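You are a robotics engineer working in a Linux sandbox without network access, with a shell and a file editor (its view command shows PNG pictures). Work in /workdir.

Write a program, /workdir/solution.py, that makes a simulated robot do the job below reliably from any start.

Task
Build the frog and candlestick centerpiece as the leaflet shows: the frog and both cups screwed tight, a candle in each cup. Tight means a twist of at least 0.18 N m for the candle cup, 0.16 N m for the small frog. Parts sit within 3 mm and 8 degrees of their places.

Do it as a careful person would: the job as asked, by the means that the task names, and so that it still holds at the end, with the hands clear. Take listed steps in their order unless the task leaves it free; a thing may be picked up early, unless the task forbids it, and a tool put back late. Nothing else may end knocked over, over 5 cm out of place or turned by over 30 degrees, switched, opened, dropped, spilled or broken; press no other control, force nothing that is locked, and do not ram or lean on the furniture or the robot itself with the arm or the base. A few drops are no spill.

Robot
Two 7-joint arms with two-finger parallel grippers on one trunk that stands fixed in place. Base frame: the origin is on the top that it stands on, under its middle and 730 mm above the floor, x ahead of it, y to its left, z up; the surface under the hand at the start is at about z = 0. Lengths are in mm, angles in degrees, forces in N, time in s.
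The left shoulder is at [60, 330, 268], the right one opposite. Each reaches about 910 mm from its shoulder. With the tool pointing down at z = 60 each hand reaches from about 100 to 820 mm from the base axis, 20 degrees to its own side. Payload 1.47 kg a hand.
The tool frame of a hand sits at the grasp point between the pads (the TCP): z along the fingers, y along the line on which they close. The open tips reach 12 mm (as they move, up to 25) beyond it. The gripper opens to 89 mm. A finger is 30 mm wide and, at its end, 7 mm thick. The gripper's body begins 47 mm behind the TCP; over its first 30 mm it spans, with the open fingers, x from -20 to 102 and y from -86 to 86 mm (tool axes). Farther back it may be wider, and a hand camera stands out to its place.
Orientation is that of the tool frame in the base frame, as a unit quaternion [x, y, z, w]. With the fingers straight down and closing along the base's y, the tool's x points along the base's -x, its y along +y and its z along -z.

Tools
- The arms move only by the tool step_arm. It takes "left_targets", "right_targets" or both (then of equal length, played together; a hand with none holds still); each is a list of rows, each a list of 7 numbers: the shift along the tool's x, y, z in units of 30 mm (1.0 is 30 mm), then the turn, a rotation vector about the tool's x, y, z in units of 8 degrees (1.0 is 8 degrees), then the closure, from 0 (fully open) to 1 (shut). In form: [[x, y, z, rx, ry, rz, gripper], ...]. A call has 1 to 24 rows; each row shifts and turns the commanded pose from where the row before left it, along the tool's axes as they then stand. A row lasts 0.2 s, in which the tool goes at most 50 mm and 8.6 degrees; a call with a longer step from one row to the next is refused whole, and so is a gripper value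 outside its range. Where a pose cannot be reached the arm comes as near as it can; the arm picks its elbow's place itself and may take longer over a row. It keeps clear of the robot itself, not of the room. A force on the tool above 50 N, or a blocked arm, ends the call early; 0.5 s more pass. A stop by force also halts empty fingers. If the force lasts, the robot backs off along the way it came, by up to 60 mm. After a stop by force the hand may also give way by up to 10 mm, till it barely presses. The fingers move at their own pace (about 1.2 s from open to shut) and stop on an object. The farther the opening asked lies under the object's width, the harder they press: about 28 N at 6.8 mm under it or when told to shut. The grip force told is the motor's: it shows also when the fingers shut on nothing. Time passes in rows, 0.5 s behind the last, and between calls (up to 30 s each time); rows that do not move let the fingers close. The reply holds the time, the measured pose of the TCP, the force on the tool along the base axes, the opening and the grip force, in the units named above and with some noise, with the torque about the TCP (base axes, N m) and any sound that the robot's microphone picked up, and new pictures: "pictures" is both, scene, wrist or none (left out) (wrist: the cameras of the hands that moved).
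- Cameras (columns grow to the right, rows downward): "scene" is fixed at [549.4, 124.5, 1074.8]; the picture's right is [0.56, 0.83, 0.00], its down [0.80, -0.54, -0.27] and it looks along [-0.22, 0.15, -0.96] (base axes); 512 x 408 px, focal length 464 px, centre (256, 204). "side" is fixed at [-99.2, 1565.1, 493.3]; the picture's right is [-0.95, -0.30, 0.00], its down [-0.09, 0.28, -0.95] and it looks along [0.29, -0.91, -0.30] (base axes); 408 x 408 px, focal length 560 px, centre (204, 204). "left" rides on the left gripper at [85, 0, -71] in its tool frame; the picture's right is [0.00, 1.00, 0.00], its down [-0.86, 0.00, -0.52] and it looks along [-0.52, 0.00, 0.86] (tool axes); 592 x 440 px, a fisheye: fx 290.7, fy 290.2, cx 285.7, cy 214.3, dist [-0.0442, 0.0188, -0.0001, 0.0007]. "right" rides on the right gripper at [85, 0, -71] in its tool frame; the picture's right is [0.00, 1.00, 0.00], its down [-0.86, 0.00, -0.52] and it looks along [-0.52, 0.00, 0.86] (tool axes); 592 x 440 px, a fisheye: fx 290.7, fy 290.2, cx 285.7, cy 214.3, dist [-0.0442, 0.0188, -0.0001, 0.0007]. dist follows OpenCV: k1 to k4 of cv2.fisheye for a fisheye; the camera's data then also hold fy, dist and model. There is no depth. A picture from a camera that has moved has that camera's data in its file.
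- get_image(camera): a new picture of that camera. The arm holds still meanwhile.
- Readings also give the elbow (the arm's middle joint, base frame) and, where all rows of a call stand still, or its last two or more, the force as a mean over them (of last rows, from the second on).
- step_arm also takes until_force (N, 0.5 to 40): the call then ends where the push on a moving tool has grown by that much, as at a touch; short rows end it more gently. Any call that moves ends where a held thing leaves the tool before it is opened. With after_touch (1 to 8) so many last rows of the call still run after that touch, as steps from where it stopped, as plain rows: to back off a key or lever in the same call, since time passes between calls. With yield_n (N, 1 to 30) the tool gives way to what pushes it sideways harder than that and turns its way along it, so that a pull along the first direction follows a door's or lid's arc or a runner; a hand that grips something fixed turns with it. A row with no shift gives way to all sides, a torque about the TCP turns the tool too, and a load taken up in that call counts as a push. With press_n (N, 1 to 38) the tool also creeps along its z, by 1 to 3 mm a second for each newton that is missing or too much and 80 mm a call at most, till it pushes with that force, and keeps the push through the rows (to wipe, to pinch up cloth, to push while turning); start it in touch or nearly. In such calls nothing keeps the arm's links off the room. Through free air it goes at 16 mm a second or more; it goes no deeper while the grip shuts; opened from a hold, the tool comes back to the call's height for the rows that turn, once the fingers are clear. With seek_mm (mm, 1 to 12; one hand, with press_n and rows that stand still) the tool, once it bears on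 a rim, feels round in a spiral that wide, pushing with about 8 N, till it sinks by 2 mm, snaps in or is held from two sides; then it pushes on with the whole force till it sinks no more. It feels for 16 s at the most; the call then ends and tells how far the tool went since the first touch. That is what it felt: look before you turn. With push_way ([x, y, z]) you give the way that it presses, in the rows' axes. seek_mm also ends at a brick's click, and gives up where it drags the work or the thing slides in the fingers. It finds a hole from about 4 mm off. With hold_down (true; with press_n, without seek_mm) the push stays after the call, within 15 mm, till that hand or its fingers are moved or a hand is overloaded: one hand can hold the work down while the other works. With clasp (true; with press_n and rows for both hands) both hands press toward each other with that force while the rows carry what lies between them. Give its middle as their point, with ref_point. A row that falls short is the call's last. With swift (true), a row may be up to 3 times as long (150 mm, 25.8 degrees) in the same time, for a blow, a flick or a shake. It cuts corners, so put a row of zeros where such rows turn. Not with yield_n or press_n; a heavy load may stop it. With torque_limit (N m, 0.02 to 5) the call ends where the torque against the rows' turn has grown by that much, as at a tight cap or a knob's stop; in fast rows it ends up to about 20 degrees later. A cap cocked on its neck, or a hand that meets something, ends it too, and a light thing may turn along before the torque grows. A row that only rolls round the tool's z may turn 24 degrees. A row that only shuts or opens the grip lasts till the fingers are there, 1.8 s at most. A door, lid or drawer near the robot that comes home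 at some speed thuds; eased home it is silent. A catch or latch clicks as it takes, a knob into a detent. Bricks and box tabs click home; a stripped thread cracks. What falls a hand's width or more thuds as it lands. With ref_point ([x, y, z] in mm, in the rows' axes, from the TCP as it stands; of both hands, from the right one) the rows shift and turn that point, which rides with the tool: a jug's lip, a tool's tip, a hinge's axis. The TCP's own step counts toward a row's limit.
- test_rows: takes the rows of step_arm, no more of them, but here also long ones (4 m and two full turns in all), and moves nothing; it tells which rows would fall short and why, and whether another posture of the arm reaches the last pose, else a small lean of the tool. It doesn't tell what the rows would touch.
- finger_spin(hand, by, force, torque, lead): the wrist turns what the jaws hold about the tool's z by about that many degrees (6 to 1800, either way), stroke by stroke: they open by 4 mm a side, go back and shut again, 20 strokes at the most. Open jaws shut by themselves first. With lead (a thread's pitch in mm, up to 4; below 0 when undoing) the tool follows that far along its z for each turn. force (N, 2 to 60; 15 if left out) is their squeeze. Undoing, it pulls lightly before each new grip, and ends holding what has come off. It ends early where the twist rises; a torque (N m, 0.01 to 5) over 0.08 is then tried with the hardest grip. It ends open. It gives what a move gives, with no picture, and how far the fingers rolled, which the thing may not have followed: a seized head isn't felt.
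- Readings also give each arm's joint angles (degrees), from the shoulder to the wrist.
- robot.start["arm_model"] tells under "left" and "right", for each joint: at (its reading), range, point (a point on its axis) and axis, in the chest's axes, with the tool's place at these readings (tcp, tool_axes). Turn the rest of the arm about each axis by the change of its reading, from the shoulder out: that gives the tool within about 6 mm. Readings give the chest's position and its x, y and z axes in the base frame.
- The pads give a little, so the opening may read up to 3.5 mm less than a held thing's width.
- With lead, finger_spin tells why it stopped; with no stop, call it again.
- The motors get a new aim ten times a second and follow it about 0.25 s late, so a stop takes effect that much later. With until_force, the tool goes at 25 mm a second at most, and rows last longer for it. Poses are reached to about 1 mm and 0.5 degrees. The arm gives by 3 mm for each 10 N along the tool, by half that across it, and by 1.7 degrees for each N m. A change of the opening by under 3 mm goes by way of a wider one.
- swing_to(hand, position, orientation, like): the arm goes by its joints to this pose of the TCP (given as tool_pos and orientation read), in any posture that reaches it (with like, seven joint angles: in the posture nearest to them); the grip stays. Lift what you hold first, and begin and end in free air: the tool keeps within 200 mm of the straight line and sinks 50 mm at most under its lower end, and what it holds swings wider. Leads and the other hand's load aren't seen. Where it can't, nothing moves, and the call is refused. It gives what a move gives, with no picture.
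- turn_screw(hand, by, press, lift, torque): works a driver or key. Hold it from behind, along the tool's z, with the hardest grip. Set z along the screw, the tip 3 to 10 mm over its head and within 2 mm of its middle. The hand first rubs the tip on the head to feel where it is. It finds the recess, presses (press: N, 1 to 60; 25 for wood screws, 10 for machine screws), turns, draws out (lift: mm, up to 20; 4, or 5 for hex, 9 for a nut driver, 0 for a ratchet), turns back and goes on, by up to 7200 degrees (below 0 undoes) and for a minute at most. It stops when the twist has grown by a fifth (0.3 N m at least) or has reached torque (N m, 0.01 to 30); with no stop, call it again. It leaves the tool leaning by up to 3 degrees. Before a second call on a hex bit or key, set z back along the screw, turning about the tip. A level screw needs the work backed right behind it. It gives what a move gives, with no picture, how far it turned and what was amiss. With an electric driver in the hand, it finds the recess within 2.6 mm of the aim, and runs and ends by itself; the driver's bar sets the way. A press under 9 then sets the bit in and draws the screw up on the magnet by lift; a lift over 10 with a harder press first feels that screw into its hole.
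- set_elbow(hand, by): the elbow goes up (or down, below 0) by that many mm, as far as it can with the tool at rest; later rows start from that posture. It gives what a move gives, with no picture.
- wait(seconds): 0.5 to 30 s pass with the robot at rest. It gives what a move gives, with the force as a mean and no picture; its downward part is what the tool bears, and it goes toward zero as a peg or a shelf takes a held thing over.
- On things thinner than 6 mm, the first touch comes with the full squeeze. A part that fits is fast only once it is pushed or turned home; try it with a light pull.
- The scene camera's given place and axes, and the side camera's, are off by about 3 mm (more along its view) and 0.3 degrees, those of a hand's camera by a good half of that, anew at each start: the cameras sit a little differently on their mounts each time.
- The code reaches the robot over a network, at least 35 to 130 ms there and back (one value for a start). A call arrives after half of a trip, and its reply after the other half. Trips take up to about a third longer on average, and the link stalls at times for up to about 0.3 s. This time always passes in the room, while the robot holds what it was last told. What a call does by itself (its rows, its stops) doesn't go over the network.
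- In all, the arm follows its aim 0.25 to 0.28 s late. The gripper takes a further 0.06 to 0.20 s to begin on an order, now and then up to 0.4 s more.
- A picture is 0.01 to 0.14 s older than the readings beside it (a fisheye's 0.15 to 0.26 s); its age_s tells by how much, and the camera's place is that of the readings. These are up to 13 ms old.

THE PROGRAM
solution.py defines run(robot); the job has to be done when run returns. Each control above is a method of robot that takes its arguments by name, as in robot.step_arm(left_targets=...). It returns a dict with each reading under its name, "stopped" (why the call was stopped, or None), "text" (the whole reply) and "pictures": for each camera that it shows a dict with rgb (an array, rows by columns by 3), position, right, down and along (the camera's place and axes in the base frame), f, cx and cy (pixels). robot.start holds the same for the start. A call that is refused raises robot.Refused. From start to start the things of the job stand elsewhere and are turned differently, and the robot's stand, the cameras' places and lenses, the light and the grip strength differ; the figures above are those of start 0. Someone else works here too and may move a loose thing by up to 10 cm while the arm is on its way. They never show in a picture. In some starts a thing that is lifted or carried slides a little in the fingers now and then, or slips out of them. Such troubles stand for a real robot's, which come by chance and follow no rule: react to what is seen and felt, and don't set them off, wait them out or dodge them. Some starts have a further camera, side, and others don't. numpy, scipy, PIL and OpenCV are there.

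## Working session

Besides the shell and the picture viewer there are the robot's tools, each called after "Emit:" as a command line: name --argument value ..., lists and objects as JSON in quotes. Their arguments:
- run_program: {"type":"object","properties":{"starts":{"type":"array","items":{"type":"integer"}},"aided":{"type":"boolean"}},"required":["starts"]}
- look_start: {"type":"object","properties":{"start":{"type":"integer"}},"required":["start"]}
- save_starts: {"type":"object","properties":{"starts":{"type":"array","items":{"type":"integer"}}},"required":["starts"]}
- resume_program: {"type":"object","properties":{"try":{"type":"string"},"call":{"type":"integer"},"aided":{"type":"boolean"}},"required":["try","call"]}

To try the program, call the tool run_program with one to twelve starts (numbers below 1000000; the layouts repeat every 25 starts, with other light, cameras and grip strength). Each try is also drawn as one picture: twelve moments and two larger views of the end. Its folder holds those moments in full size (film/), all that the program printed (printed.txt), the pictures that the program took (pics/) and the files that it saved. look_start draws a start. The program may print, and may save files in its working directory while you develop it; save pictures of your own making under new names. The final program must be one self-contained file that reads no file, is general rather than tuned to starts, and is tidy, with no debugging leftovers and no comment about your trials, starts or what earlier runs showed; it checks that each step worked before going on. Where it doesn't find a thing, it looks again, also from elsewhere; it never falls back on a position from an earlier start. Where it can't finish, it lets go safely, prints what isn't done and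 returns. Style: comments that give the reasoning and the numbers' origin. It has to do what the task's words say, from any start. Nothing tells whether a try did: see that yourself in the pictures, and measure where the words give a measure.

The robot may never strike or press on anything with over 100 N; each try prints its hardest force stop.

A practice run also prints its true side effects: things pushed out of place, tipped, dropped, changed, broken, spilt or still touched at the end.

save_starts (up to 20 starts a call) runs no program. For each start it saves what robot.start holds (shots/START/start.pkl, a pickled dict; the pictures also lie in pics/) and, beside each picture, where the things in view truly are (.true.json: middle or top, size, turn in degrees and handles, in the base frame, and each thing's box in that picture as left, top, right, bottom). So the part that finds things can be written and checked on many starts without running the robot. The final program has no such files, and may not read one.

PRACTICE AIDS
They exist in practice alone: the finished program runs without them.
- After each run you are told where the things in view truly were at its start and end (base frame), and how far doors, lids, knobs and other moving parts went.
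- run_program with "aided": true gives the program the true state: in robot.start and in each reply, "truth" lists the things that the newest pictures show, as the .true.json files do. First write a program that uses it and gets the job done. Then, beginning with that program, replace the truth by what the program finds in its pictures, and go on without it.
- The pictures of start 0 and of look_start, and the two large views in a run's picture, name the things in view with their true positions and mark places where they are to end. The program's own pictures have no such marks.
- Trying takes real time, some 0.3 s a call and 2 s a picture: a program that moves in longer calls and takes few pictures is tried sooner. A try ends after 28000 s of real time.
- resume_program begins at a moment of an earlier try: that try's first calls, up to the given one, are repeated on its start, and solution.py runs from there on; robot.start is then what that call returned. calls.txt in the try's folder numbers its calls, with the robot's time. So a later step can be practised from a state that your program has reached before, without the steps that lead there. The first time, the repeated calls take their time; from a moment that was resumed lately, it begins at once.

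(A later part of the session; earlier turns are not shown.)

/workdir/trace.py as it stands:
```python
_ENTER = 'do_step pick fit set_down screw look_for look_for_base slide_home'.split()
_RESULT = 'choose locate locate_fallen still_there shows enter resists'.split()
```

```bash
cd /workdir && ls && wc -l src/*.py && cat build.sh && cp -r src old/src_030 2>/dev/null; cat /tmp/e.py
```

```text
_m.py
_old.py
base_exp.py
both.sh
build.sh
cal0.py
camlib.py
colstat.py
dev.py
exp_a.py
exp_base.py
exp_drop.py
exp_elbow.py
exp_elbow2.py
exp_fall.py
exp_torque.py
fit1.py
kin.py
mont.py
old
pics
prof.py
proto_common.py
proto_fall.py
runs
shots
solution.py
src
start0
surv
t_bore.py
t_cal.py
t_cal2.py
t_cand.py
t_close.py
t_cls.py
t_end.py
t_equiv.py
t_fall.py
t_fall2.py
t_fall3.py
t_frog2.py
t_frogpics.py
t_inset.py
t_inv.py
t_leaf.py
t_mos.py
t_ov.py
t_plan.py
t_plan2.py
t_pole.py
t_refit.py
t_room.py
t_seek.py
t_sheet.py
t_sits.py
t_slide.py
t_surv.py
t_surv2.py
t_tq.py
t_tri.py
t_x.py
trace.py
truthlib.py
view
vlib.py
wrap.py
  122 src/p0_head.py
  260 src/p1_view.py
  380 src/p2_find.py
  153 src/p3_table.py
  177 src/p4_hand.py
  621 src/p5_job.py
 1713 total
#!/bin/bash
cd /workdir
cat src/p*.py > solution.py
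if [ "$1" != final ]; then cat trace.py wrap.py >> solution.py; [ -n "$1" ] && cat $1 >> solution.py; fi
python3 -c "import solution" && wc -l solution.py
def edit(path, pairs):
    s = open(path).read()
    for a, b in pairs:
        assert s.count(a) == 1, (path, s.count(a), a)
        s = s.replace(a, b)
    open(path, 'w').write(s)
```

```bash
cd /workdir && cat src/p0_head.py src/p1_view.py
```

```text
"""Builds the frog and candlestick centerpiece with two arms and their wrist cameras.

The table is surveyed once; then each part is looked at from close by, gripped, carried to
its rod, felt onto it and checked. Whatever goes wrong on the way raises a Setback, after which
the hand backs out, looks again and takes the step up from where things really are.
Lengths are in mm, angles in degrees, forces in N, torques in N m.
"""
from collections import namedtuple
from contextlib import contextmanager, suppress
from functools import cache

import cv2
import numpy as np
from scipy.optimize import least_squares, linear_sum_assignment
from scipy.spatial.transform import Rotation

# ------------------------------------------------------------------------------------ the kit

Kind = namedtuple("Kind", "colour profile width reach")


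def ball_profile(radius, height):
    """Outline of a ball that is cut flat at both ends of its bore."""
    return [(np.sqrt(radius ** 2 - (z - height / 2) ** 2), z) for z in np.linspace(0, height, 7)]


# profile: (radius, height) corners of the turned outline, measured on close-up pictures.
# width: where the pads meet the part. reach: how high over the part's underside the finger tips
# end. Flat parts need all the depth there is; balls and the vase are held round their widest
# girth; the stem by its straight neck, as the jaws would squeeze its cone out; cups and candles
# high enough for the tips to clear the pan and the cup below them.
KINDS = {
    "finial foot": Kind("green", [(28, 0), (28, 8), (15, 13), (15, 17)], 56, 1.5),
    "tapered stem": Kind("green", [(16, 0), (16, 3), (10.5, 17), (10.5, 22)], 21, 13),
    "finial collar": Kind("green", [(14, 0), (18, 4), (18, 6), (13, 10)], 36, 1.5),
    "finial ball": Kind("green", ball_profile(28, 50), 56, 11),
    "frog": Kind("green", [(20, 0), (20, 7), (21, 20), (17, 42), (9, 56)], 40.5, 1.5),
    "round foot": Kind("white", [(25, 0), (25, 7), (11.5, 14), (11.5, 18)], 50, 1.5),
    "ball bead": Kind("brown", ball_profile(17, 29), 34, 3),
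    "vase spindle": Kind("white", [(10, 0), (16, 7), (17.5, 15), (16, 24), (9, 42), (12, 48), (12, 52)], 35, 4),
    "spacer ring": Kind("brass", [(16, 0), (17, 1.5), (17, 7), (15.5, 9)], 34, 1.5),
    "spool spindle": Kind("blue", [(15, 0), (15, 5), (9, 15), (15, 25), (15, 30)], 30, 1.5),
    "drip pan": Kind("brass", [(14, 0), (25, 6), (25, 10), (24, 11)], 50, 1.5),
    "candle cup": Kind("brass", [(15.5, 0), (15.5, 31), (16.5, 32), (16.5, 34)], 31, 6),
    "candle": Kind("white", [(9.5, 0), (11, 3), (11, 78), (10, 80)], 22, 40),
}
HEIGHT = {name: kind.profile[-1][1] for name, kind in KINDS.items()}
RADIUS = {name: max(r for r, _ in kind.profile) for name, kind in KINDS.items()}
SCREWED = ("frog", "candle cup")
THREADED = tuple(name for name in KINDS if name not in (*SCREWED, "candle"))  # these slide down a rod
TWO_WAY = ("finial collar", "finial ball", "ball bead", "spacer ring", "spool spindle")  # both ends alike
BORE = {name: 3.6 for name in THREADED} | {"candle cup": 11.5}  # radius of the hole on top

# The base, its rods and the cup's socket, measured like the parts.
BASE_SIZE = (300, 90, 22)
ROD_RADIUS = 2.7
CUP_DEPTH = 21
RODS = {"tall": (105, 179.5), "middle": (0, 128), "short": (-105, 140)}  # along the base, tip height

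# The leaflet's steps 2 to 10, in its order.
STEPS = (
    [(name, "middle") for name in ("finial foot", "tapered stem", "finial collar", "finial ball", "frog")]
    + [(name, "tall") for name in ("round foot", "ball bead", "vase spindle", "spacer ring",
                                   "spool spindle", "drip pan")]
    + [(name, "short") for name in ("round foot", "vase spindle", "ball bead", "drip pan")]
    + [("candle cup", "tall"), ("candle cup", "short"), ("candle", "short"), ("candle", "tall")]
)

# ----------------------------------------------------------------------------------- geometry

UP = np.array([0.0, 0.0, 1.0])
DOWN = np.diag([-1.0, 1.0, -1.0])  # the tool's axes with the fingers straight down


def turn(axis, angle):
    """The rotation matrix for an angle about "x", "y" or "z"."""
    return Rotation.from_euler(axis, angle, degrees=True).as_matrix()


def spin(vector):
    """The rotation matrix for a rotation vector; spin_of goes the other way."""
    return Rotation.from_rotvec(vector, degrees=True).as_matrix()


def spin_of(matrix):
    return Rotation.from_matrix(matrix).as_rotvec(degrees=True)


def wrap(angle):
    return (angle + 180) % 360 - 180


def heading(angle):
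    """The level unit vector at this angle from x; bearing goes the other way."""
    return np.stack([np.cos(np.radians(angle)), np.sin(np.radians(angle)), 0.0 * angle], -1)


def bearing(vector):
    return np.degrees(np.arctan2(vector[1], vector[0]))


def unit(vectors):
    return vectors / np.maximum(np.linalg.norm(vectors, axis=-1, keepdims=True), 1e-9)


def apart(p, q):
    """Distance between two points as seen from above."""
    return float(np.hypot(p[0] - q[0], p[1] - q[1]))


def ramp(x, zero, one):
    """A soft threshold: 0 at zero, 1 at one, linear between."""
    return np.clip((x - zero) / (one - zero), 0, 1)


def circles(profile, foot, axis=UP, count=32):
    """Points on the circles of a turned outline whose underside has its middle at foot."""
    u = unit(np.cross(axis, [1, 0, 0] if abs(axis[0]) < 0.9 else [0, 1, 0]))
    angles = np.linspace(0, 2 * np.pi, count, endpoint=False)[:, None]
    ring = np.cos(angles) * u + np.sin(angles) * np.cross(axis, u)
    return np.concatenate([foot + z * axis + r * ring for r, z in profile])


# ----------------------------------------------------------------------------------- pictures

# The wrist camera's place and axes (right, down, along) in the tool frame, from the data sheet.
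CAMERA_AT = np.array([85.0, 0.0, -71.0])
CAMERA_AXES = np.array([[0, 1, 0], [-0.856, 0, -0.517], [-0.517, 0, 0.856]])


def finger_tip(opening):
    """How far the tips reach beyond the TCP. They swing on 55 mm links; the other two numbers
    make that 12 mm when open and 25 mm at the most, as in the data sheet."""
    return np.sqrt(55 ** 2 - (opening / 2 - 9.04) ** 2) - 30.04


class View:
    """A picture, its camera, and how much each pixel looks like each material."""

    def __init__(self, picture, hand=None):
        self.hand, self.lens = hand, {k: v for k, v in picture.items() if k != "rgb"}
        self.size = np.array(picture["rgb"].shape[1::-1])
        self.axes = np.array([picture["right"], picture["down"], picture["along"]], float)
        self.position = np.array(picture["position"], float)
        self.usable = np.ones(picture["rgb"].shape[:2], np.uint8)
        if hand:
            self.tcp, self.tool = hand.position.copy(), self.axes.T @ CAMERA_AXES
            self.mask_gripper(hand.opening)
            self.remount(hand.mount)
        self.sort_colours(picture["rgb"])

    def remount(self, mount):
        """Places the camera by the tool's reading and the mount's error (shift, turn)."""
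        self.position = self.tcp + self.tool @ (CAMERA_AT + mount[:3])
        self.axes = CAMERA_AXES @ (self.tool @ spin(mount[3:])).T

    def mask_gripper(self, opening):
        """Leaves out the black corners outside the fisheye's circle (radius 300 px), the palm
        (from row 368 down) and the fingers. A finger is two prisms, 2 mm larger than it is."""
        self.remount(np.zeros(6))
        self.usable[:] = 0
        cv2.circle(self.usable, (round(self.lens["cx"]), round(self.lens["cy"])), 300, 1, -1)
        self.usable[368:] = 0
        tip = finger_tip(opening)
        blade, link = [(-1, 1), (10, 1), (16, -42), (-1, -42)], [(-1, -36), (18, -36), (44, -70), (-1, -70)]
        for side in (-1, 1):
            for section in (blade, link):
                corners = [(x, side * (opening / 2 + y), tip + z) for y, z in section for x in (-17, 17)]
                pixels = self.project(self.tcp + np.array(corners) @ self.tool.T)
                cv2.fillConvexPoly(self.usable, cv2.convexHull(pixels.round().astype(np.int32)), 0)

    def paint(self, mask, name, foot, axis, value):
        """Marks what a part hides, with 2 mm to spare."""
        pixels = self.project(circles([(r + 2, z) for r, z in KINDS[name].profile], foot, axis))
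        cv2.fillConvexPoly(mask, cv2.convexHull(pixels.round().astype(np.int32)), value)

    def project(self, points):
        """The pixels of points in the base frame, by OpenCV's fisheye model or a pinhole's."""
        lens, q = self.lens, (points - self.position) @ self.axes.T
        off = np.maximum(np.hypot(q[..., 0], q[..., 1]), 1e-9)
        if "dist" in lens:
            angle = np.arctan2(off, q[..., 2])
            radius = angle * np.polyval([*lens["dist"][::-1], 1], np.minimum(angle, 1.5) ** 2)
        else:
            radius = off / np.maximum(q[..., 2], 1e-3)
        focal = [lens["f"], lens.get("fy", lens["f"])]
        return q[..., :2] * (radius / off)[..., None] * focal + [lens["cx"], lens["cy"]]

    def rays(self, pixels):
        """Unit directions in the base frame: the inverse of project."""
        lens = self.lens
        q = (pixels - np.array([lens["cx"], lens["cy"]])) / [lens["f"], lens.get("fy", lens["f"])]
        radius = np.maximum(np.linalg.norm(q, axis=-1, keepdims=True), 1e-9)
        angle = np.arctan(radius)
        if "dist" in lens:
            for _ in range(5):
                angle = radius / np.polyval([*lens["dist"][::-1], 1], angle ** 2)
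        return np.concatenate([q * np.sin(angle) / radius, np.cos(angle)], -1) @ self.axes

    def on_level(self, pixels, height):
        """Where the pixels' rays meet a level plane; rays that don't fall end far away."""
        rays = self.rays(pixels)
        return self.position + rays * ((height - self.position[2]) / np.minimum(rays[..., 2:], -1e-3))

    def sample(self, image, pixels):
        """The image's values at an array of pixels of any shape; 0 outside the picture."""
        flat = np.clip(pixels, -9, 9999).reshape(-1, 2).astype(np.float32)
        grid = np.resize(flat, (len(flat) // 1000 + 1, 1000, 2))  # cv2.remap wants short rows
        values = cv2.remap(image, grid, None, cv2.INTER_LINEAR)
        return values.reshape(-1, *image.shape[2:])[:len(flat)].reshape(pixels.shape[:-1] + image.shape[2:])

    def sees(self, pixels):
        return self.sample(self.usable, pixels) > 0

    def sort_colours(self, rgb):
        """Exposure and colour cast change with every picture, so colours are taken as log ratios
        to the table's: lightness, red against green, green against blue (yellow). The table is
        the commonest warm tone where the work top should be, deep shade (under 30) left out."""
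        logs = np.log(cv2.GaussianBlur(rgb.astype(np.float32), (0, 0), 0.6) + 6)  # 6 drowns the grain in the dark
        tones = logs @ np.array([[1 / 3, 1, 0], [1 / 3, -1, 1], [1 / 3, 0, -1]], np.float32)
        pixels = np.mgrid[2:self.size[0]:5, 2:self.size[1]:5].reshape(2, -1).T.astype(float)
        ground = self.on_level(pixels, 0)
        wanted = self.sees(pixels) & (np.abs(ground[:, :2] - [300, 0]) < [380, 1000]).all(1)
        wood = self.sample(tones, pixels[wanted] if wanted.sum() > 300 else pixels)
        wood = wood[wood[:, 0] > np.log(30)] if (wood[:, 0] > np.log(30)).sum() > 100 else wood
        warmth = wood[:, 1] + wood[:, 2]
        table = np.median(wood[np.abs(warmth - np.percentile(warmth, 75)) < 0.05], 0)
        for _ in range(3):
            table = np.median(wood[np.linalg.norm(wood[:, 1:] - table[1:], axis=1) < 0.1], 0)
        self.tones = (tones - table).astype(np.float32)

    def colour(self, name, pixels=None):
        """0 to 1 for each pixel. The limits lie midway between the materials' measured tones."""
        light, red, yellow = np.moveaxis(self.tones if pixels is None else self.sample(self.tones, pixels), -1, 0)
        if name == "green":
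            return ramp(red, -0.14, -0.26) * ramp(yellow - red, 0.1, 0.3)
        if name == "blue":
            return ramp(red, -0.17, -0.27) * ramp(yellow, -0.24, -0.36)
        if name == "brass":
            return ramp(yellow - red, 0.08, 0.2) * ramp(red, -0.24, -0.18) * ramp(yellow - 0.25 * light, -0.2, -0.1)
        if name == "brown":
            return ramp(red - yellow, 0.06, 0.14) * ramp(red, -0.08, -0.02) * ramp(light, 0.2, 0)
        if name == "white":
            return ramp(red, -0.05, -0.1) * ramp(red, -0.28, -0.22) * ramp(yellow, 0, -0.05) * ramp(light, -0.4, -0.1)
        # Wood, lit or in shade.
        return ramp(abs(red - 0.4 * yellow), 0.09, 0.05) * ramp(abs(yellow), 0.17, 0.11) * ramp(light, -1.4, -1.1)

    def normals(self, points, tangents):
        """The picture's direction across an edge at each of its points."""
        along = unit(self.project(points + 0.1 * unit(tangents)) - self.project(points))
        return along[:, ::-1] * [1, -1]

    def outline(self, name, foot, axis=UP, count=48):
        """Points spread evenly round a part's outline as seen from here, and its way at each.
        Stretches where the convex hull only bridges a waist are left out."""
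        points = circles(KINDS[name].profile, foot, axis)
        sight = unit(points.mean(0) - self.position)
        across = unit(np.cross(sight, self.axes[1]))
        q = (points - self.position) @ np.array([across, np.cross(sight, across), sight]).T
        flat = (1000 * q[:, :2] / q[:, 2:]).astype(np.float32)
        hull = cv2.convexHull(flat, returnPoints=False)[:, 0]
        following = np.roll(hull, -1)
        lengths = np.linalg.norm(flat[following] - flat[hull], axis=1)
        ends = np.cumsum(lengths)
        at = (np.arange(count) + 0.5) / count * ends[-1]
        i = np.searchsorted(ends, at)
        chords = points[following[i]] - points[hull[i]]
        spread = points[following[i]] - chords * ((ends[i] - at) / lengths[i])[:, None]
        # Each circle has 32 points, so a bridge is a long chord that skips a circle.
        bridge = (np.abs(following[i] // 32 - hull[i] // 32) > 1) & (np.linalg.norm(chords, axis=1) > 15)
        return spread[~bridge], chords[~bridge]

    def edge_strength(self, points, tangents, span):
        """For each model point, how much of an edge lies at each half pixel along its normal."""
        normals = self.normals(points, tangents)
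        offsets = np.arange(-span - 1, span + 1.1, 0.5)
        pixels = self.project(points)[:, None] + offsets[:, None] * normals[:, None]
        tones = self.sample(self.tones, pixels) * [1, 3, 2.5]  # hue varies less than light does
        step = np.linalg.norm(tones[:, 4:] - tones[:, :-4], axis=2).astype(np.float32)
        peak = cv2.dilate(step, np.ones((1, 11)))
        # Wood grain steps by under 0.08 in two pixels, a part's edge by 0.25 or more.
        return ramp(step, 0.05, 0.25) * (step / (peak + 1e-6)) ** 4, normals


def bore(name, foot, axis=UP, count=16):
    """Points round the mouth of a part's hole, and the circle's way at each."""
    middle = foot + HEIGHT[name] * axis
    points = circles([(BORE[name], 0)], middle, axis, count)
    return points, np.cross(axis, points - middle)


def find_bore(view, name, foot, axis=UP):
    """The pixel at the middle of a bore's mouth: where its rim is darkest inside against outside,
    within 4 px and in steps of an eighth. None if it isn't at least a fifth darker there."""
    middle = view.project(foot + HEIGHT[name] * axis)
    rim = view.project(bore(name, foot, axis, 32)[0])
    shifts = np.mgrid[-32:33, -32:33].reshape(2, -1, 1).T[0, :, None] / 8
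    outside, inside = (view.sample(view.tones, rim + way * unit(rim - middle) + shifts)[..., 0] for way in (1, -1))
    contrast = np.minimum(outside - inside, 0.8).mean(1)
    best = shifts[contrast.argmax(), 0]
    return middle + best if contrast.max() > 0.2 and np.abs(best).max() < 4 else None


def part_edges(view, name, foot, axis=UP):
    """A part's outline, and the mouth of its hole if that faces the camera."""
    edges = [view.outline(name, foot, axis)]
    if name in BORE and (view.position - foot - HEIGHT[name] * axis) @ axis > 20:
        edges.append(bore(name, foot, axis))
    return tuple(np.concatenate(part) for part in zip(*edges))


def plinth(view, foot, axis=UP):
    """The near half of the frog's round plinth: its one edge that shows whichever way it faces."""
    toward = view.position - foot
    toward = unit(toward - (toward @ axis) * axis)
    angles = np.radians(np.linspace(-80, 80, 33))[:, None]
    spokes = np.cos(angles) * toward + np.sin(angles) * np.cross(axis, toward)
    return foot + KINDS["frog"].profile[0][0] * spokes, np.cross(axis, spokes)


def find_plinth(view, foot):
    """The frog's foot: where the plinth's disc is all green and the green ends at its near edge.
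    The search goes 16 mm each way, as far as the frog's body can mislead a fit of its outline."""
    shifts = np.mgrid[-16:17, -16:17, :1].reshape(3, -1).T[:, None]
    spokes, green = plinth(view, foot)[0] - foot, view.colour("green").astype(np.float32)
    inside, beyond, body = (view.sample(green, view.project(foot + shifts + points)).mean(1)
                            for points in (0.92 * spokes, 1.08 * spokes, circles([(18, 3), (10, 7)], 0)))
    foot = foot + shifts[np.argmax(inside - beyond + body), 0]
    return foot + [*match([(view, *plinth(view, foot))], LEVEL_SHIFTS, [1.5, 1.5])[0], 0]


def close_edges(view, name, foot, axis=UP):
    """The edges that can be trusted to a millimetre from close by."""
    return plinth(view, foot, axis) if name == "frog" else part_edges(view, name, foot, axis)


def match(models, motions, spans):
    """Slides model edges over pictures. models: (view, points, tangents) each. motions: for each
    freedom, a function that gives the points' shift for one unit of it. spans: how far each is
    searched. Gives the best amounts, and for each model the share of its edge that was found."""
    strengths, slopes, owners, span_px = [], [], [], 30
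    for index, (view, points, tangents) in enumerate(models):
        pixels = view.project(points)
        seen = view.sees(pixels)
        if seen.sum() < 6:
            continue
        points, pixels = points[seen], pixels[seen]
        strength, normals = view.edge_strength(points, tangents[seen], span_px)
        moved = np.stack([view.project(points + move(points)) for move in motions])
        slopes.append(((moved - pixels) * normals).sum(2))
        strengths.append(strength)
        owners.append(np.full(len(points), index))
    best, shares = np.zeros(len(motions)), np.zeros(len(models))
    if not strengths:
        return best, shares
    strength, slope, owner = np.concatenate(strengths), np.concatenate(slopes, 1), np.concatenate(owners)
    rows = np.arange(len(owner))

    def found(amounts):
        at = np.clip(2 * (amounts @ slope + span_px), 0, strength.shape[1] - 1.001)
        low = at.astype(int)
        return strength[rows, low] * (1 + low - at) + strength[rows, low + 1] * (at - low)

    # A coarse grid in steps of about a pixel, then finer ones round the best point.
    spans = np.array(spans, float)
    steps = np.maximum(1 / np.abs(slope).max(1), spans / (20 if len(spans) < 3 else 7))
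    for _ in range(3):
        ticks = [np.arange(-count, count + 1) * step for count, step in zip(np.ceil(spans / steps), steps)]
        grid = best + np.stack(np.meshgrid(*ticks), -1).reshape(-1, len(spans))
        best = grid[np.argmax(found(grid).sum(1))]
        spans, steps = steps, steps / 3
    sums, counts = (np.bincount(owner, weights, len(models)) for weights in (found(best), None))
    return best, sums / np.maximum(counts, 1)


def shift(vector):
    """A motion for match that moves all points alike."""
    return lambda points: np.asarray(vector, float)


LEVEL_SHIFTS = [shift([1, 0, 0]), shift([0, 1, 0])]
```

```bash
cd /workdir && cat src/p2_find.py
```

```text
# ------------------------------------------------------------------------------ finding things

FAIR_FIT = 0.45  # the right part in the right place scores 0.6 to 0.9, a bare patch under 0.3
GOOD_FIT = 0.8  # with its mark showing it scores up to 1.25, another part of its colour up to 0.75
# The spots on the table under the shoulders, from the data sheet.
SHOULDERS = {"left": np.array([60.0, 330.0, 0.0]), "right": np.array([60.0, -330.0, 0.0])}


class Part:
    """A loose part. foot is the middle of its underside and axis points from there to its top.
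    place stays the same while the part isn't moved."""

    def __init__(self, name, foot, score=0.0, axis=UP):
        self.name, self.foot, self.score, self.axis = name, np.array(foot, float), score, axis
        self.place = self.foot.copy()

    @property
    def upright(self):
        return self.axis[2] > 0.999

    def middle(self):
        return self.foot + HEIGHT[self.name] / 2 * self.axis

    def points(self):
        return circles(KINDS[self.name].profile, self.foot, self.axis)

    def below(self, point):
        """The spot under this point, at the level that the part rests on."""
        return np.array([*point[:2], self.points()[:, 2].min()])

    def girth(self):
        """The middle of its widest stretch, where a fallen part is gripped."""
        widest = [z for r, z in KINDS[self.name].profile if r > RADIUS[self.name] - 1.6]
        return self.foot + np.mean(widest) * self.axis

    def post(self):
        """Place, radius and height of an upright cylinder round the part."""
        points = self.points()
        return self.middle(), np.linalg.norm((points - self.middle())[:, :2], axis=1).max(), points[:, 2].max()


def on_table(point, reach=710):
    """Between the table's edge and the wall, off the feet of the camera pole (radius 50) and the
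    arms (63), and within reach of a shoulder: 710 mm for an upright hand, 850 for a leaning one."""
    return (-80 < point[0] < 760 and apart(point, [0, 0]) > 62
            and 72 < min(apart(point, shoulder) for shoulder in SHOULDERS.values()) < reach)


def patches(view, colour, known=()):
    """Area and middle pixel of each patch of this colour, without what the known parts cover.
    The smallest part fills about 80 px of the farthest picture; under 25 px is a speck."""
    mask = (view.colour(colour) > 0.5) * view.usable
    for part in known:
        if in_view(view, part.name, part.foot, 0.01):
            view.paint(mask, part.name, part.foot, part.axis, 0)
    _, _, stats, middles = cv2.connectedComponentsWithStats(cv2.morphologyEx(mask, cv2.MORPH_OPEN, np.ones((3, 3))))
    return [(area, middle) for area, middle in zip(stats[1:, cv2.CC_STAT_AREA], middles[1:]) if area >= 25]


def guesses(view, names):
    """(name, foot) for each patch of colour that has about the size of such a part, and wood round it."""
    for colour in {KINDS[name].colour for name in names}:
        for area, middle in patches(view, colour):
            for name in (name for name in names if KINDS[name].colour == colour):
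                # The shaded side of a white part takes on the table's colour; its top stays white.
                foot = view.on_level(middle, HEIGHT[name] * (0.7 if colour == "white" else 0.5)) * [1, 1, 0]
                if not on_table(foot) or not in_view(view, name, foot, 0.5):
                    continue
                pixels = view.project(view.outline(name, foot)[0])
                ratio = area / cv2.contourArea(pixels.astype(np.float32))
                around = middle + 1.35 * (pixels - middle)
                if (0.15 if colour == "white" else 0.45) < ratio < 1.6 and view.colour("wood", around).mean() > 0.3:
                    yield name, foot


def in_range(view, points):
    """Whether a pixel there spans under 2.4 mm, and the view is from more than 25 degrees above."""
    sight = view.position - points
    far = np.linalg.norm(sight, axis=-1)
    return (far < 2.4 * view.lens["f"]) & (sight[..., 2] > np.sin(np.radians(25)) * far)


def in_view(view, name, foot, share=0.7):
    """Whether that much of the part shows, well enough to be fitted."""
    return in_range(view, foot) and view.sees(view.project(circles(KINDS[name].profile, foot, count=8))).mean() >= share


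def colour_shares(view, name, foot, axis=UP):
    """How much of the part's colour there is inside its outline, and how much just outside."""
    pixels = view.project(view.outline(name, foot, axis)[0])
    middle = view.project(foot + HEIGHT[name] / 2 * axis)
    spokes = pixels - middle
    inside = np.concatenate([middle + share * spokes for share in (0.45, 0.65, 0.85)])
    outside = pixels + 0.1 * spokes + 2 * unit(spokes)
    return [view.colour(KINDS[name].colour, p[view.sees(p)]).sum() / max(view.sees(p).sum(), 1)
            for p in (inside, outside)]


def colour_fit(view, name, foot, axis=UP):
    """1 where the colour fills the outline and ends there. Only the lit 60 % of a white part look white."""
    filled, spilt = colour_shares(view, name, foot, axis)
    return (min(1, 1.6 * filled) if KINDS[name].colour == "white" else filled) - spilt


def nearest(views, name, foot, count):
    """The views that show this part largest."""
    return sorted((view for view in views if in_view(view, name, foot)),
                  key=lambda view: np.linalg.norm(view.position - foot) / view.lens["f"])[:count]


def fit_part(views, name, foot, span):
    """The upright part that best explains the nearest views; its score is 1 for a perfect fit."""
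    views = nearest(views, name, foot, 6)
    if not views:
        return Part(name, foot)
    for span in (span, 2):
        step, shares = match([(view, *part_edges(view, name, foot)) for view in views], LEVEL_SHIFTS, [span] * 2)
        foot = foot + [*step, 0]
    scores = sorted(((share + colour_fit(view, name, foot)) / 2 for view, share in zip(views, shares)), reverse=True)
    # Some views are hidden by other things, so only the better ones count.
    return Part(name, foot, np.mean(scores[:max(2, len(scores) - 2)]))


def sight_parts(views, names):
    """Every place where one of these parts may stand, best first."""
    tried, parts = [], []
    for view in views:
        for name, foot in guesses(view, names):
            if all(name != other or apart(foot, at) > 8 for other, at in tried):
                parts.append(fit_part(views, name, foot, 16 if KINDS[name].colour == "white" else 10))
                tried += [(name, foot), (name, parts[-1].foot)]
    return sorted((part for part in parts if part.score > 0.3 and on_table(part.foot)),
                  key=lambda part: -part.score)


def take_stock(sighted, names):
    """One part for each name, no two in one place, so that together they fit best. Some kinds look
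    alike from afar (collar and stem, frog and ball); knowing how many there are tells them apart."""
    places, table = [], []
    for part in sorted(sighted, key=lambda part: -part.score):
        index = next((i for i, place in enumerate(places) if apart(place, part.foot) < 25), len(places))
        if index == len(places):
            places.append(part.foot)
            table.append({})
        table[index].setdefault(part.name, part)
    scores = np.array([[row[name].score if name in row else 0 for name in names] for row in table])
    pairs = zip(*linear_sum_assignment(scores.reshape(-1, len(names)), maximize=True))
    return [table[i][names[j]] for i, j in pairs if scores[i, j] > FAIR_FIT]


def mark_shows(view, name, foot, axis):
    """0 to 1: whether the end that faces the camera has its dark mark, a hole or a wick."""
    if name == "candle":
        at, radii, facing = foot + (HEIGHT[name] + 3) * axis, (0, 4), 1
    else:
        top = (view.position - foot) @ axis > HEIGHT[name] / 2 and name in BORE
        at, hole = foot + top * HEIGHT[name] * axis, BORE[name] if top else ROD_RADIUS + 1
        radii, facing = (hole - 1.8, hole + 2), unit(view.position - at) @ (axis if top else -axis)
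    shifts = 0.75 * np.mgrid[-2:3, -2:3].reshape(2, -1).T[:, None]
    inside, around = (view.sample(view.tones, view.project(circles([(radius, 0)], at, axis, 16)) + shifts)
                      for radius in radii)
    return ramp((around - inside)[..., 0].mean(1).max(), 0.1, 0.5) * (facing > 0.3)


def tilts(name):
    """The tilts at which a part can come to rest, with a small bonus for the likelier ones. Left to
    itself it rests where its centre of mass is lowest; it may also lean on something."""
    radii, heights = np.array(KINDS[name].profile).T
    levels = np.linspace(0, HEIGHT[name], 50)
    centre = np.average(levels, weights=np.interp(levels, heights, radii) ** 2)
    angles = np.radians(np.arange(-1, 182))[:, None]
    lift = (radii * np.abs(np.sin(angles)) - (heights - centre) * np.cos(angles)).max(1)
    stable = np.flatnonzero((lift[1:-1] < lift[:-2]) & (lift[1:-1] <= lift[2:]))
    stable = stable[stable <= 90] if name in TWO_WAY else stable
    leaning = [tilt for tilt in (20, 40, 60) if np.abs(stable - tilt).min() > 10 and name != "frog"]
    return [(tilt, 0.05) for tilt in stable] + [(tilt, 0) for tilt in leaning]


def fit_fallen(views, name, pixel, floor):
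    """The pose that best explains the views, for a part whose middle shows at about this pixel of
    the first one. Outline and colour score as in fit_part; the mark tells one end from the other."""
    @cache
    def fit(tilt, azimuth, bonus):
        axis = turn("z", azimuth) @ turn("y", tilt) @ UP
        height = HEIGHT[name] / 2 * axis[2] - circles(KINDS[name].profile, 0, axis)[:, 2].min()
        foot = views[0].on_level(pixel, floor + height) - HEIGHT[name] / 2 * axis
        for span in (12, 2):
            outlines = [(view, *view.outline(name, foot, axis)) for view in views]
            step, shares = match(outlines, LEVEL_SHIFTS, [span] * 2)
            foot = foot + [*step, 0]
        scores = [(share + colour_fit(view, name, foot, axis)) / 2 + 0.2 * mark_shows(view, name, foot, axis)
                  for view, share in zip(views, shares)]
        return Part(name, foot, np.mean(scores) + bonus * (1 + (tilt == 0)), axis)

    # Every 15 degrees round, then finer about the three best.
    poses = [(tilt, azimuth, bonus) for tilt, bonus in tilts(name)
             for azimuth in range(0, 360 if tilt % 180 else 1, 15)]
    poses += [(tilt + more, azimuth + round_by, bonus * (more == 0))
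              for tilt, azimuth, bonus in sorted(poses, key=lambda pose: fit(*pose).score)[-3:] if tilt % 180
              for more in (-7, 0, 7) for round_by in (-5, 0, 5)]
    return max((fit(*pose) for pose in poses), key=lambda part: part.score)


class Calibration:
    """Works out how each wrist camera sits on its mount. A bore is a sharp dark spot at a known
    height; its rays from different poses meet only if the mount is right."""

    def __init__(self, hands):
        self.hands, self.places, self.sightings = hands, [], []

    def add(self, view, part):
        """Notes the ray to a bore that shows well: 4 px wide (480 mm away), from 36 degrees above."""
        top = part.foot + HEIGHT[part.name] * UP
        sight = view.position - top
        if not (view.hand and part.name in THREADED and part.upright
                and np.linalg.norm(sight) < min(480, 1.7 * sight[2])
                and in_view(view, part.name, part.foot, 0.6) and view.sees(view.project(top))):
            return
        rough, _ = match([(view, *part_edges(view, part.name, part.foot))], LEVEL_SHIFTS, [8, 8])
        pixel = find_bore(view, part.name, part.foot + [*rough, 0])
        if pixel is not None:
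            if not any(place is part.place for place in self.places):
                self.places.append(part.place)
            index = next(i for i, place in enumerate(self.places) if place is part.place)
            ray = view.axes @ view.rays(pixel)
            self.sightings.append((self.hands.index(view.hand), index, view.tcp, view.tool, ray, top[2]))

    def solve(self):
        """Fits both mounts, and the bores' places along with them, to all the rays so far."""
        if not self.sightings:
            return
        side, index, tcp, tool, ray, height = map(np.array, zip(*self.sightings))
        first = np.array(self.places)[:, :2]
        # The data sheet's errors: about 1.5 mm across the view, twice that along it, 0.2 degrees.
        prior = np.zeros((6, 6))
        prior[:3, :3], prior[3:, 3:] = CAMERA_AXES / [[1.5], [1.5], [3.5]], np.eye(3) / 0.2

        def misfit(unknown):
            mounts, moves = unknown[:12].reshape(2, 6), unknown[12:].reshape(-1, 2)
            tops = np.column_stack([(first + moves)[index], height])
            local = np.einsum("ni,nij->nj", tops - tcp, tool) - CAMERA_AT - mounts[side, :3]
            seen = unit(np.einsum("ni,nij->nj", local, spin(mounts[:, 3:])[side])) @ CAMERA_AXES.T
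            # A bore's middle is found to a quarter of a pixel, which is 0.001 rad.
            return np.concatenate([(seen - ray).ravel() / 0.001, (mounts @ prior.T).ravel(), moves.ravel() / 20])

        begin = np.concatenate([*(hand.mount for hand in self.hands), np.zeros(first.size)])
        solved = least_squares(misfit, begin, loss="soft_l1").x
        for hand, mount in zip(self.hands, solved[:12].reshape(2, 6)):
            hand.mount = mount


# The table as a map with 4 mm cells, as far as the arms reach.
CELL = 4
GROUND = np.stack(np.mgrid[-148.0:850:CELL, -1200:1200:CELL, :1], -1)[:, :, 0]


def table_map(views):
    """For each cell: whether any view saw bare wood there, and what share of them did (0.5: unseen)."""
    most, total, count = np.zeros((3, *GROUND.shape[:2]), np.float32)
    for view in views:
        pixels = view.project(GROUND)
        seen = view.sees(pixels) & in_range(view, GROUND)
        wood = seen * view.sample(cv2.blur(view.colour("wood").astype(np.float32), (3, 3)), pixels)
        most, total, count = np.maximum(most, wood), total + wood, count + seen
    return [np.where(count > 0, wood, 0.5).astype(np.float32) for wood in (most, total / np.maximum(count, 1))]


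class Base:
    """The three-rod base and what is on its rods. Its long axis, at yaw, points to the tall rod."""

    def __init__(self, middle, yaw, stacks):
        self.middle, self.yaw, self.stacks = np.array(middle, float), yaw, stacks

    def rod(self, rod, height):
        """The point on a rod's axis at this height."""
        return self.middle + RODS[rod][0] * heading(self.yaw) + height * UP

    def floor(self, point):
        """Height of what lies under this point: the block's top or the table."""
        local = (point - self.middle) @ turn("z", self.yaw)
        return BASE_SIZE[2] * (np.abs(local[:2]) < np.array(BASE_SIZE[:2]) / 2).all()

    def parts(self):
        return [Part(name, self.rod(rod, height)) for rod in RODS for name, height in self.layers(rod)]

    def layers(self, rod):
        """(name, height of its underside) for each part on a rod."""
        height = BASE_SIZE[2]
        for name in self.stacks[rod]:
            yield name, height - CUP_DEPTH * (name == "candle")
            height += HEIGHT[name]

    def stack_top(self, rod):
        return max([BASE_SIZE[2]] + [height + HEIGHT[name] for name, height in self.layers(rod)])

    def seat(self, rod):
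        """Height at which the next part comes to rest."""
        return self.stack_top(rod) - CUP_DEPTH * (self.stacks[rod][-1:] == ["candle cup"])

    def top(self, rod):
        """Height of the rod's tip, or of what covers it."""
        return max(RODS[rod][1], self.stack_top(rod))

    def block_edges(self, view):
        """A side of the block that faces the camera ends at the table, the others end on top.
        Blur makes the dark block look 1 mm smaller all round."""
        points, ways = [], []
        for quarter in range(4):
            out, along = heading(self.yaw + 90 * quarter), heading(self.yaw + 90 * quarter + 90)
            depth, length = BASE_SIZE[quarter % 2] / 2 - 1, BASE_SIZE[1 - quarter % 2] / 2 - 5
            height = 0 if (view.position - self.middle) @ out > depth else BASE_SIZE[2]
            for at in np.linspace(-length, length, 16 + 12 * (quarter % 2)):
                points.append(self.middle + depth * out + at * along + height * UP)
                ways.append(along)
        return np.array(points), np.array(ways)

    def rod_edges(self, view, rod, lowest):
        """Both sides of a rod, from its tip down to this height."""
        points = self.rod(rod, np.arange(RODS[rod][1] - 2, lowest, -6)[:, None])
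        side = ROD_RADIUS * unit(np.cross(UP, self.rod(rod, 0) - view.position))
        return np.concatenate([points + side, points - side]), np.tile(UP, (2 * len(points), 1))

    def models(self, view):
        """Two sets of edges for match: what shows of the block, and of the rods and their parts."""
        covered = np.zeros_like(view.usable)

        def showing(points, ways):
            free = view.sample(covered, view.project(points)) == 0
            return points[free], ways[free]

        above = [self.rod_edges(view, rod, self.stack_top(rod) + 15) for rod in RODS]
        for part in sorted(self.parts(), key=lambda part: np.linalg.norm(part.foot - view.position)):
            if part.name != "frog":  # the only part that isn't round
                above.append(showing(*view.outline(part.name, part.foot, count=24)))
            view.paint(covered, part.name, part.foot, UP, 1)
        return [(view, *showing(*self.block_edges(view))), (view, *map(np.concatenate, zip(*above)))]

    def refit(self, views, span):
        """The base that fits these views best near this one, and how well. A shift along the block
        keeps its long sides in place, so the worse of the two sets of edges counts double."""
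        base = self
        for span in (span, 1.5):
            middle = base.middle
            motions = LEVEL_SHIFTS + [lambda points: np.radians(np.cross(UP, points - middle))]
            models = [model for view in views for model in base.models(view)]
            step, shares = match(models, motions, [span, span, span / 3])  # a degree moves the ends by 3 mm
            base = Base(middle + [*step[:2], 0], base.yaw + step[2], self.stacks)
        return base, (np.sort(shares.reshape(-1, 2)) @ [2 / 3, 1 / 3]).max()


def find_patch(wood, size, yaws, open_back=False):
    """Middle and angle of the rectangle that best covers the map's wood and has 24 mm of wood
    round it. A perfect one scores 1; None if none scores clearly over a half."""
    cells, best = np.stack(np.mgrid[-66:67, -66:67], -1) * CELL, (0.55, None)
    for yaw in yaws:
        beyond = cells @ turn("z", yaw)[:2, :2]
        behind = open_back & (beyond[..., 0] > size[0] / 2)
        beyond = (np.abs(beyond) - np.array(size[:2]) / 2).max(-1)
        inside, round_it = beyond < 0, (beyond > 0) & (beyond < 24) & ~behind
        scores = cv2.filter2D(wood, -1, round_it / round_it.sum() - inside / inside.sum())
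        if scores.max() > best[0]:
            best = scores.max(), (GROUND[np.unravel_index(scores.argmax(), scores.shape)], yaw)
    return best[1]


def find_base(views, stacks):
    """The base, from the patch that it covers in every view; its rods tell which way round it stands."""
    patch = find_patch(table_map(views)[0], BASE_SIZE, range(0, 180, 3))
    if patch is None:
        return None
    near = sorted((view for view in views if view.hand), key=lambda view: apart(view.position, patch[0]))[:8]
    fits = [Base(patch[0], patch[1] + half, stacks).refit(near, 8) for half in (0, 180)]

    def tall_rod_shows(fit):
        """Only the tall rod fills the stretch between the short rod's tip and its own."""
        models = [(view, *fit[0].rod_edges(view, "tall", RODS["short"][1] + 6)) for view in views]
        return sum(match([model], LEVEL_SHIFTS, [2, 2])[1][0] ** 4 for model in models)

    return max(fits, key=(lambda fit: fit[1]) if stacks["tall"] else tall_rod_shows)[0]
```

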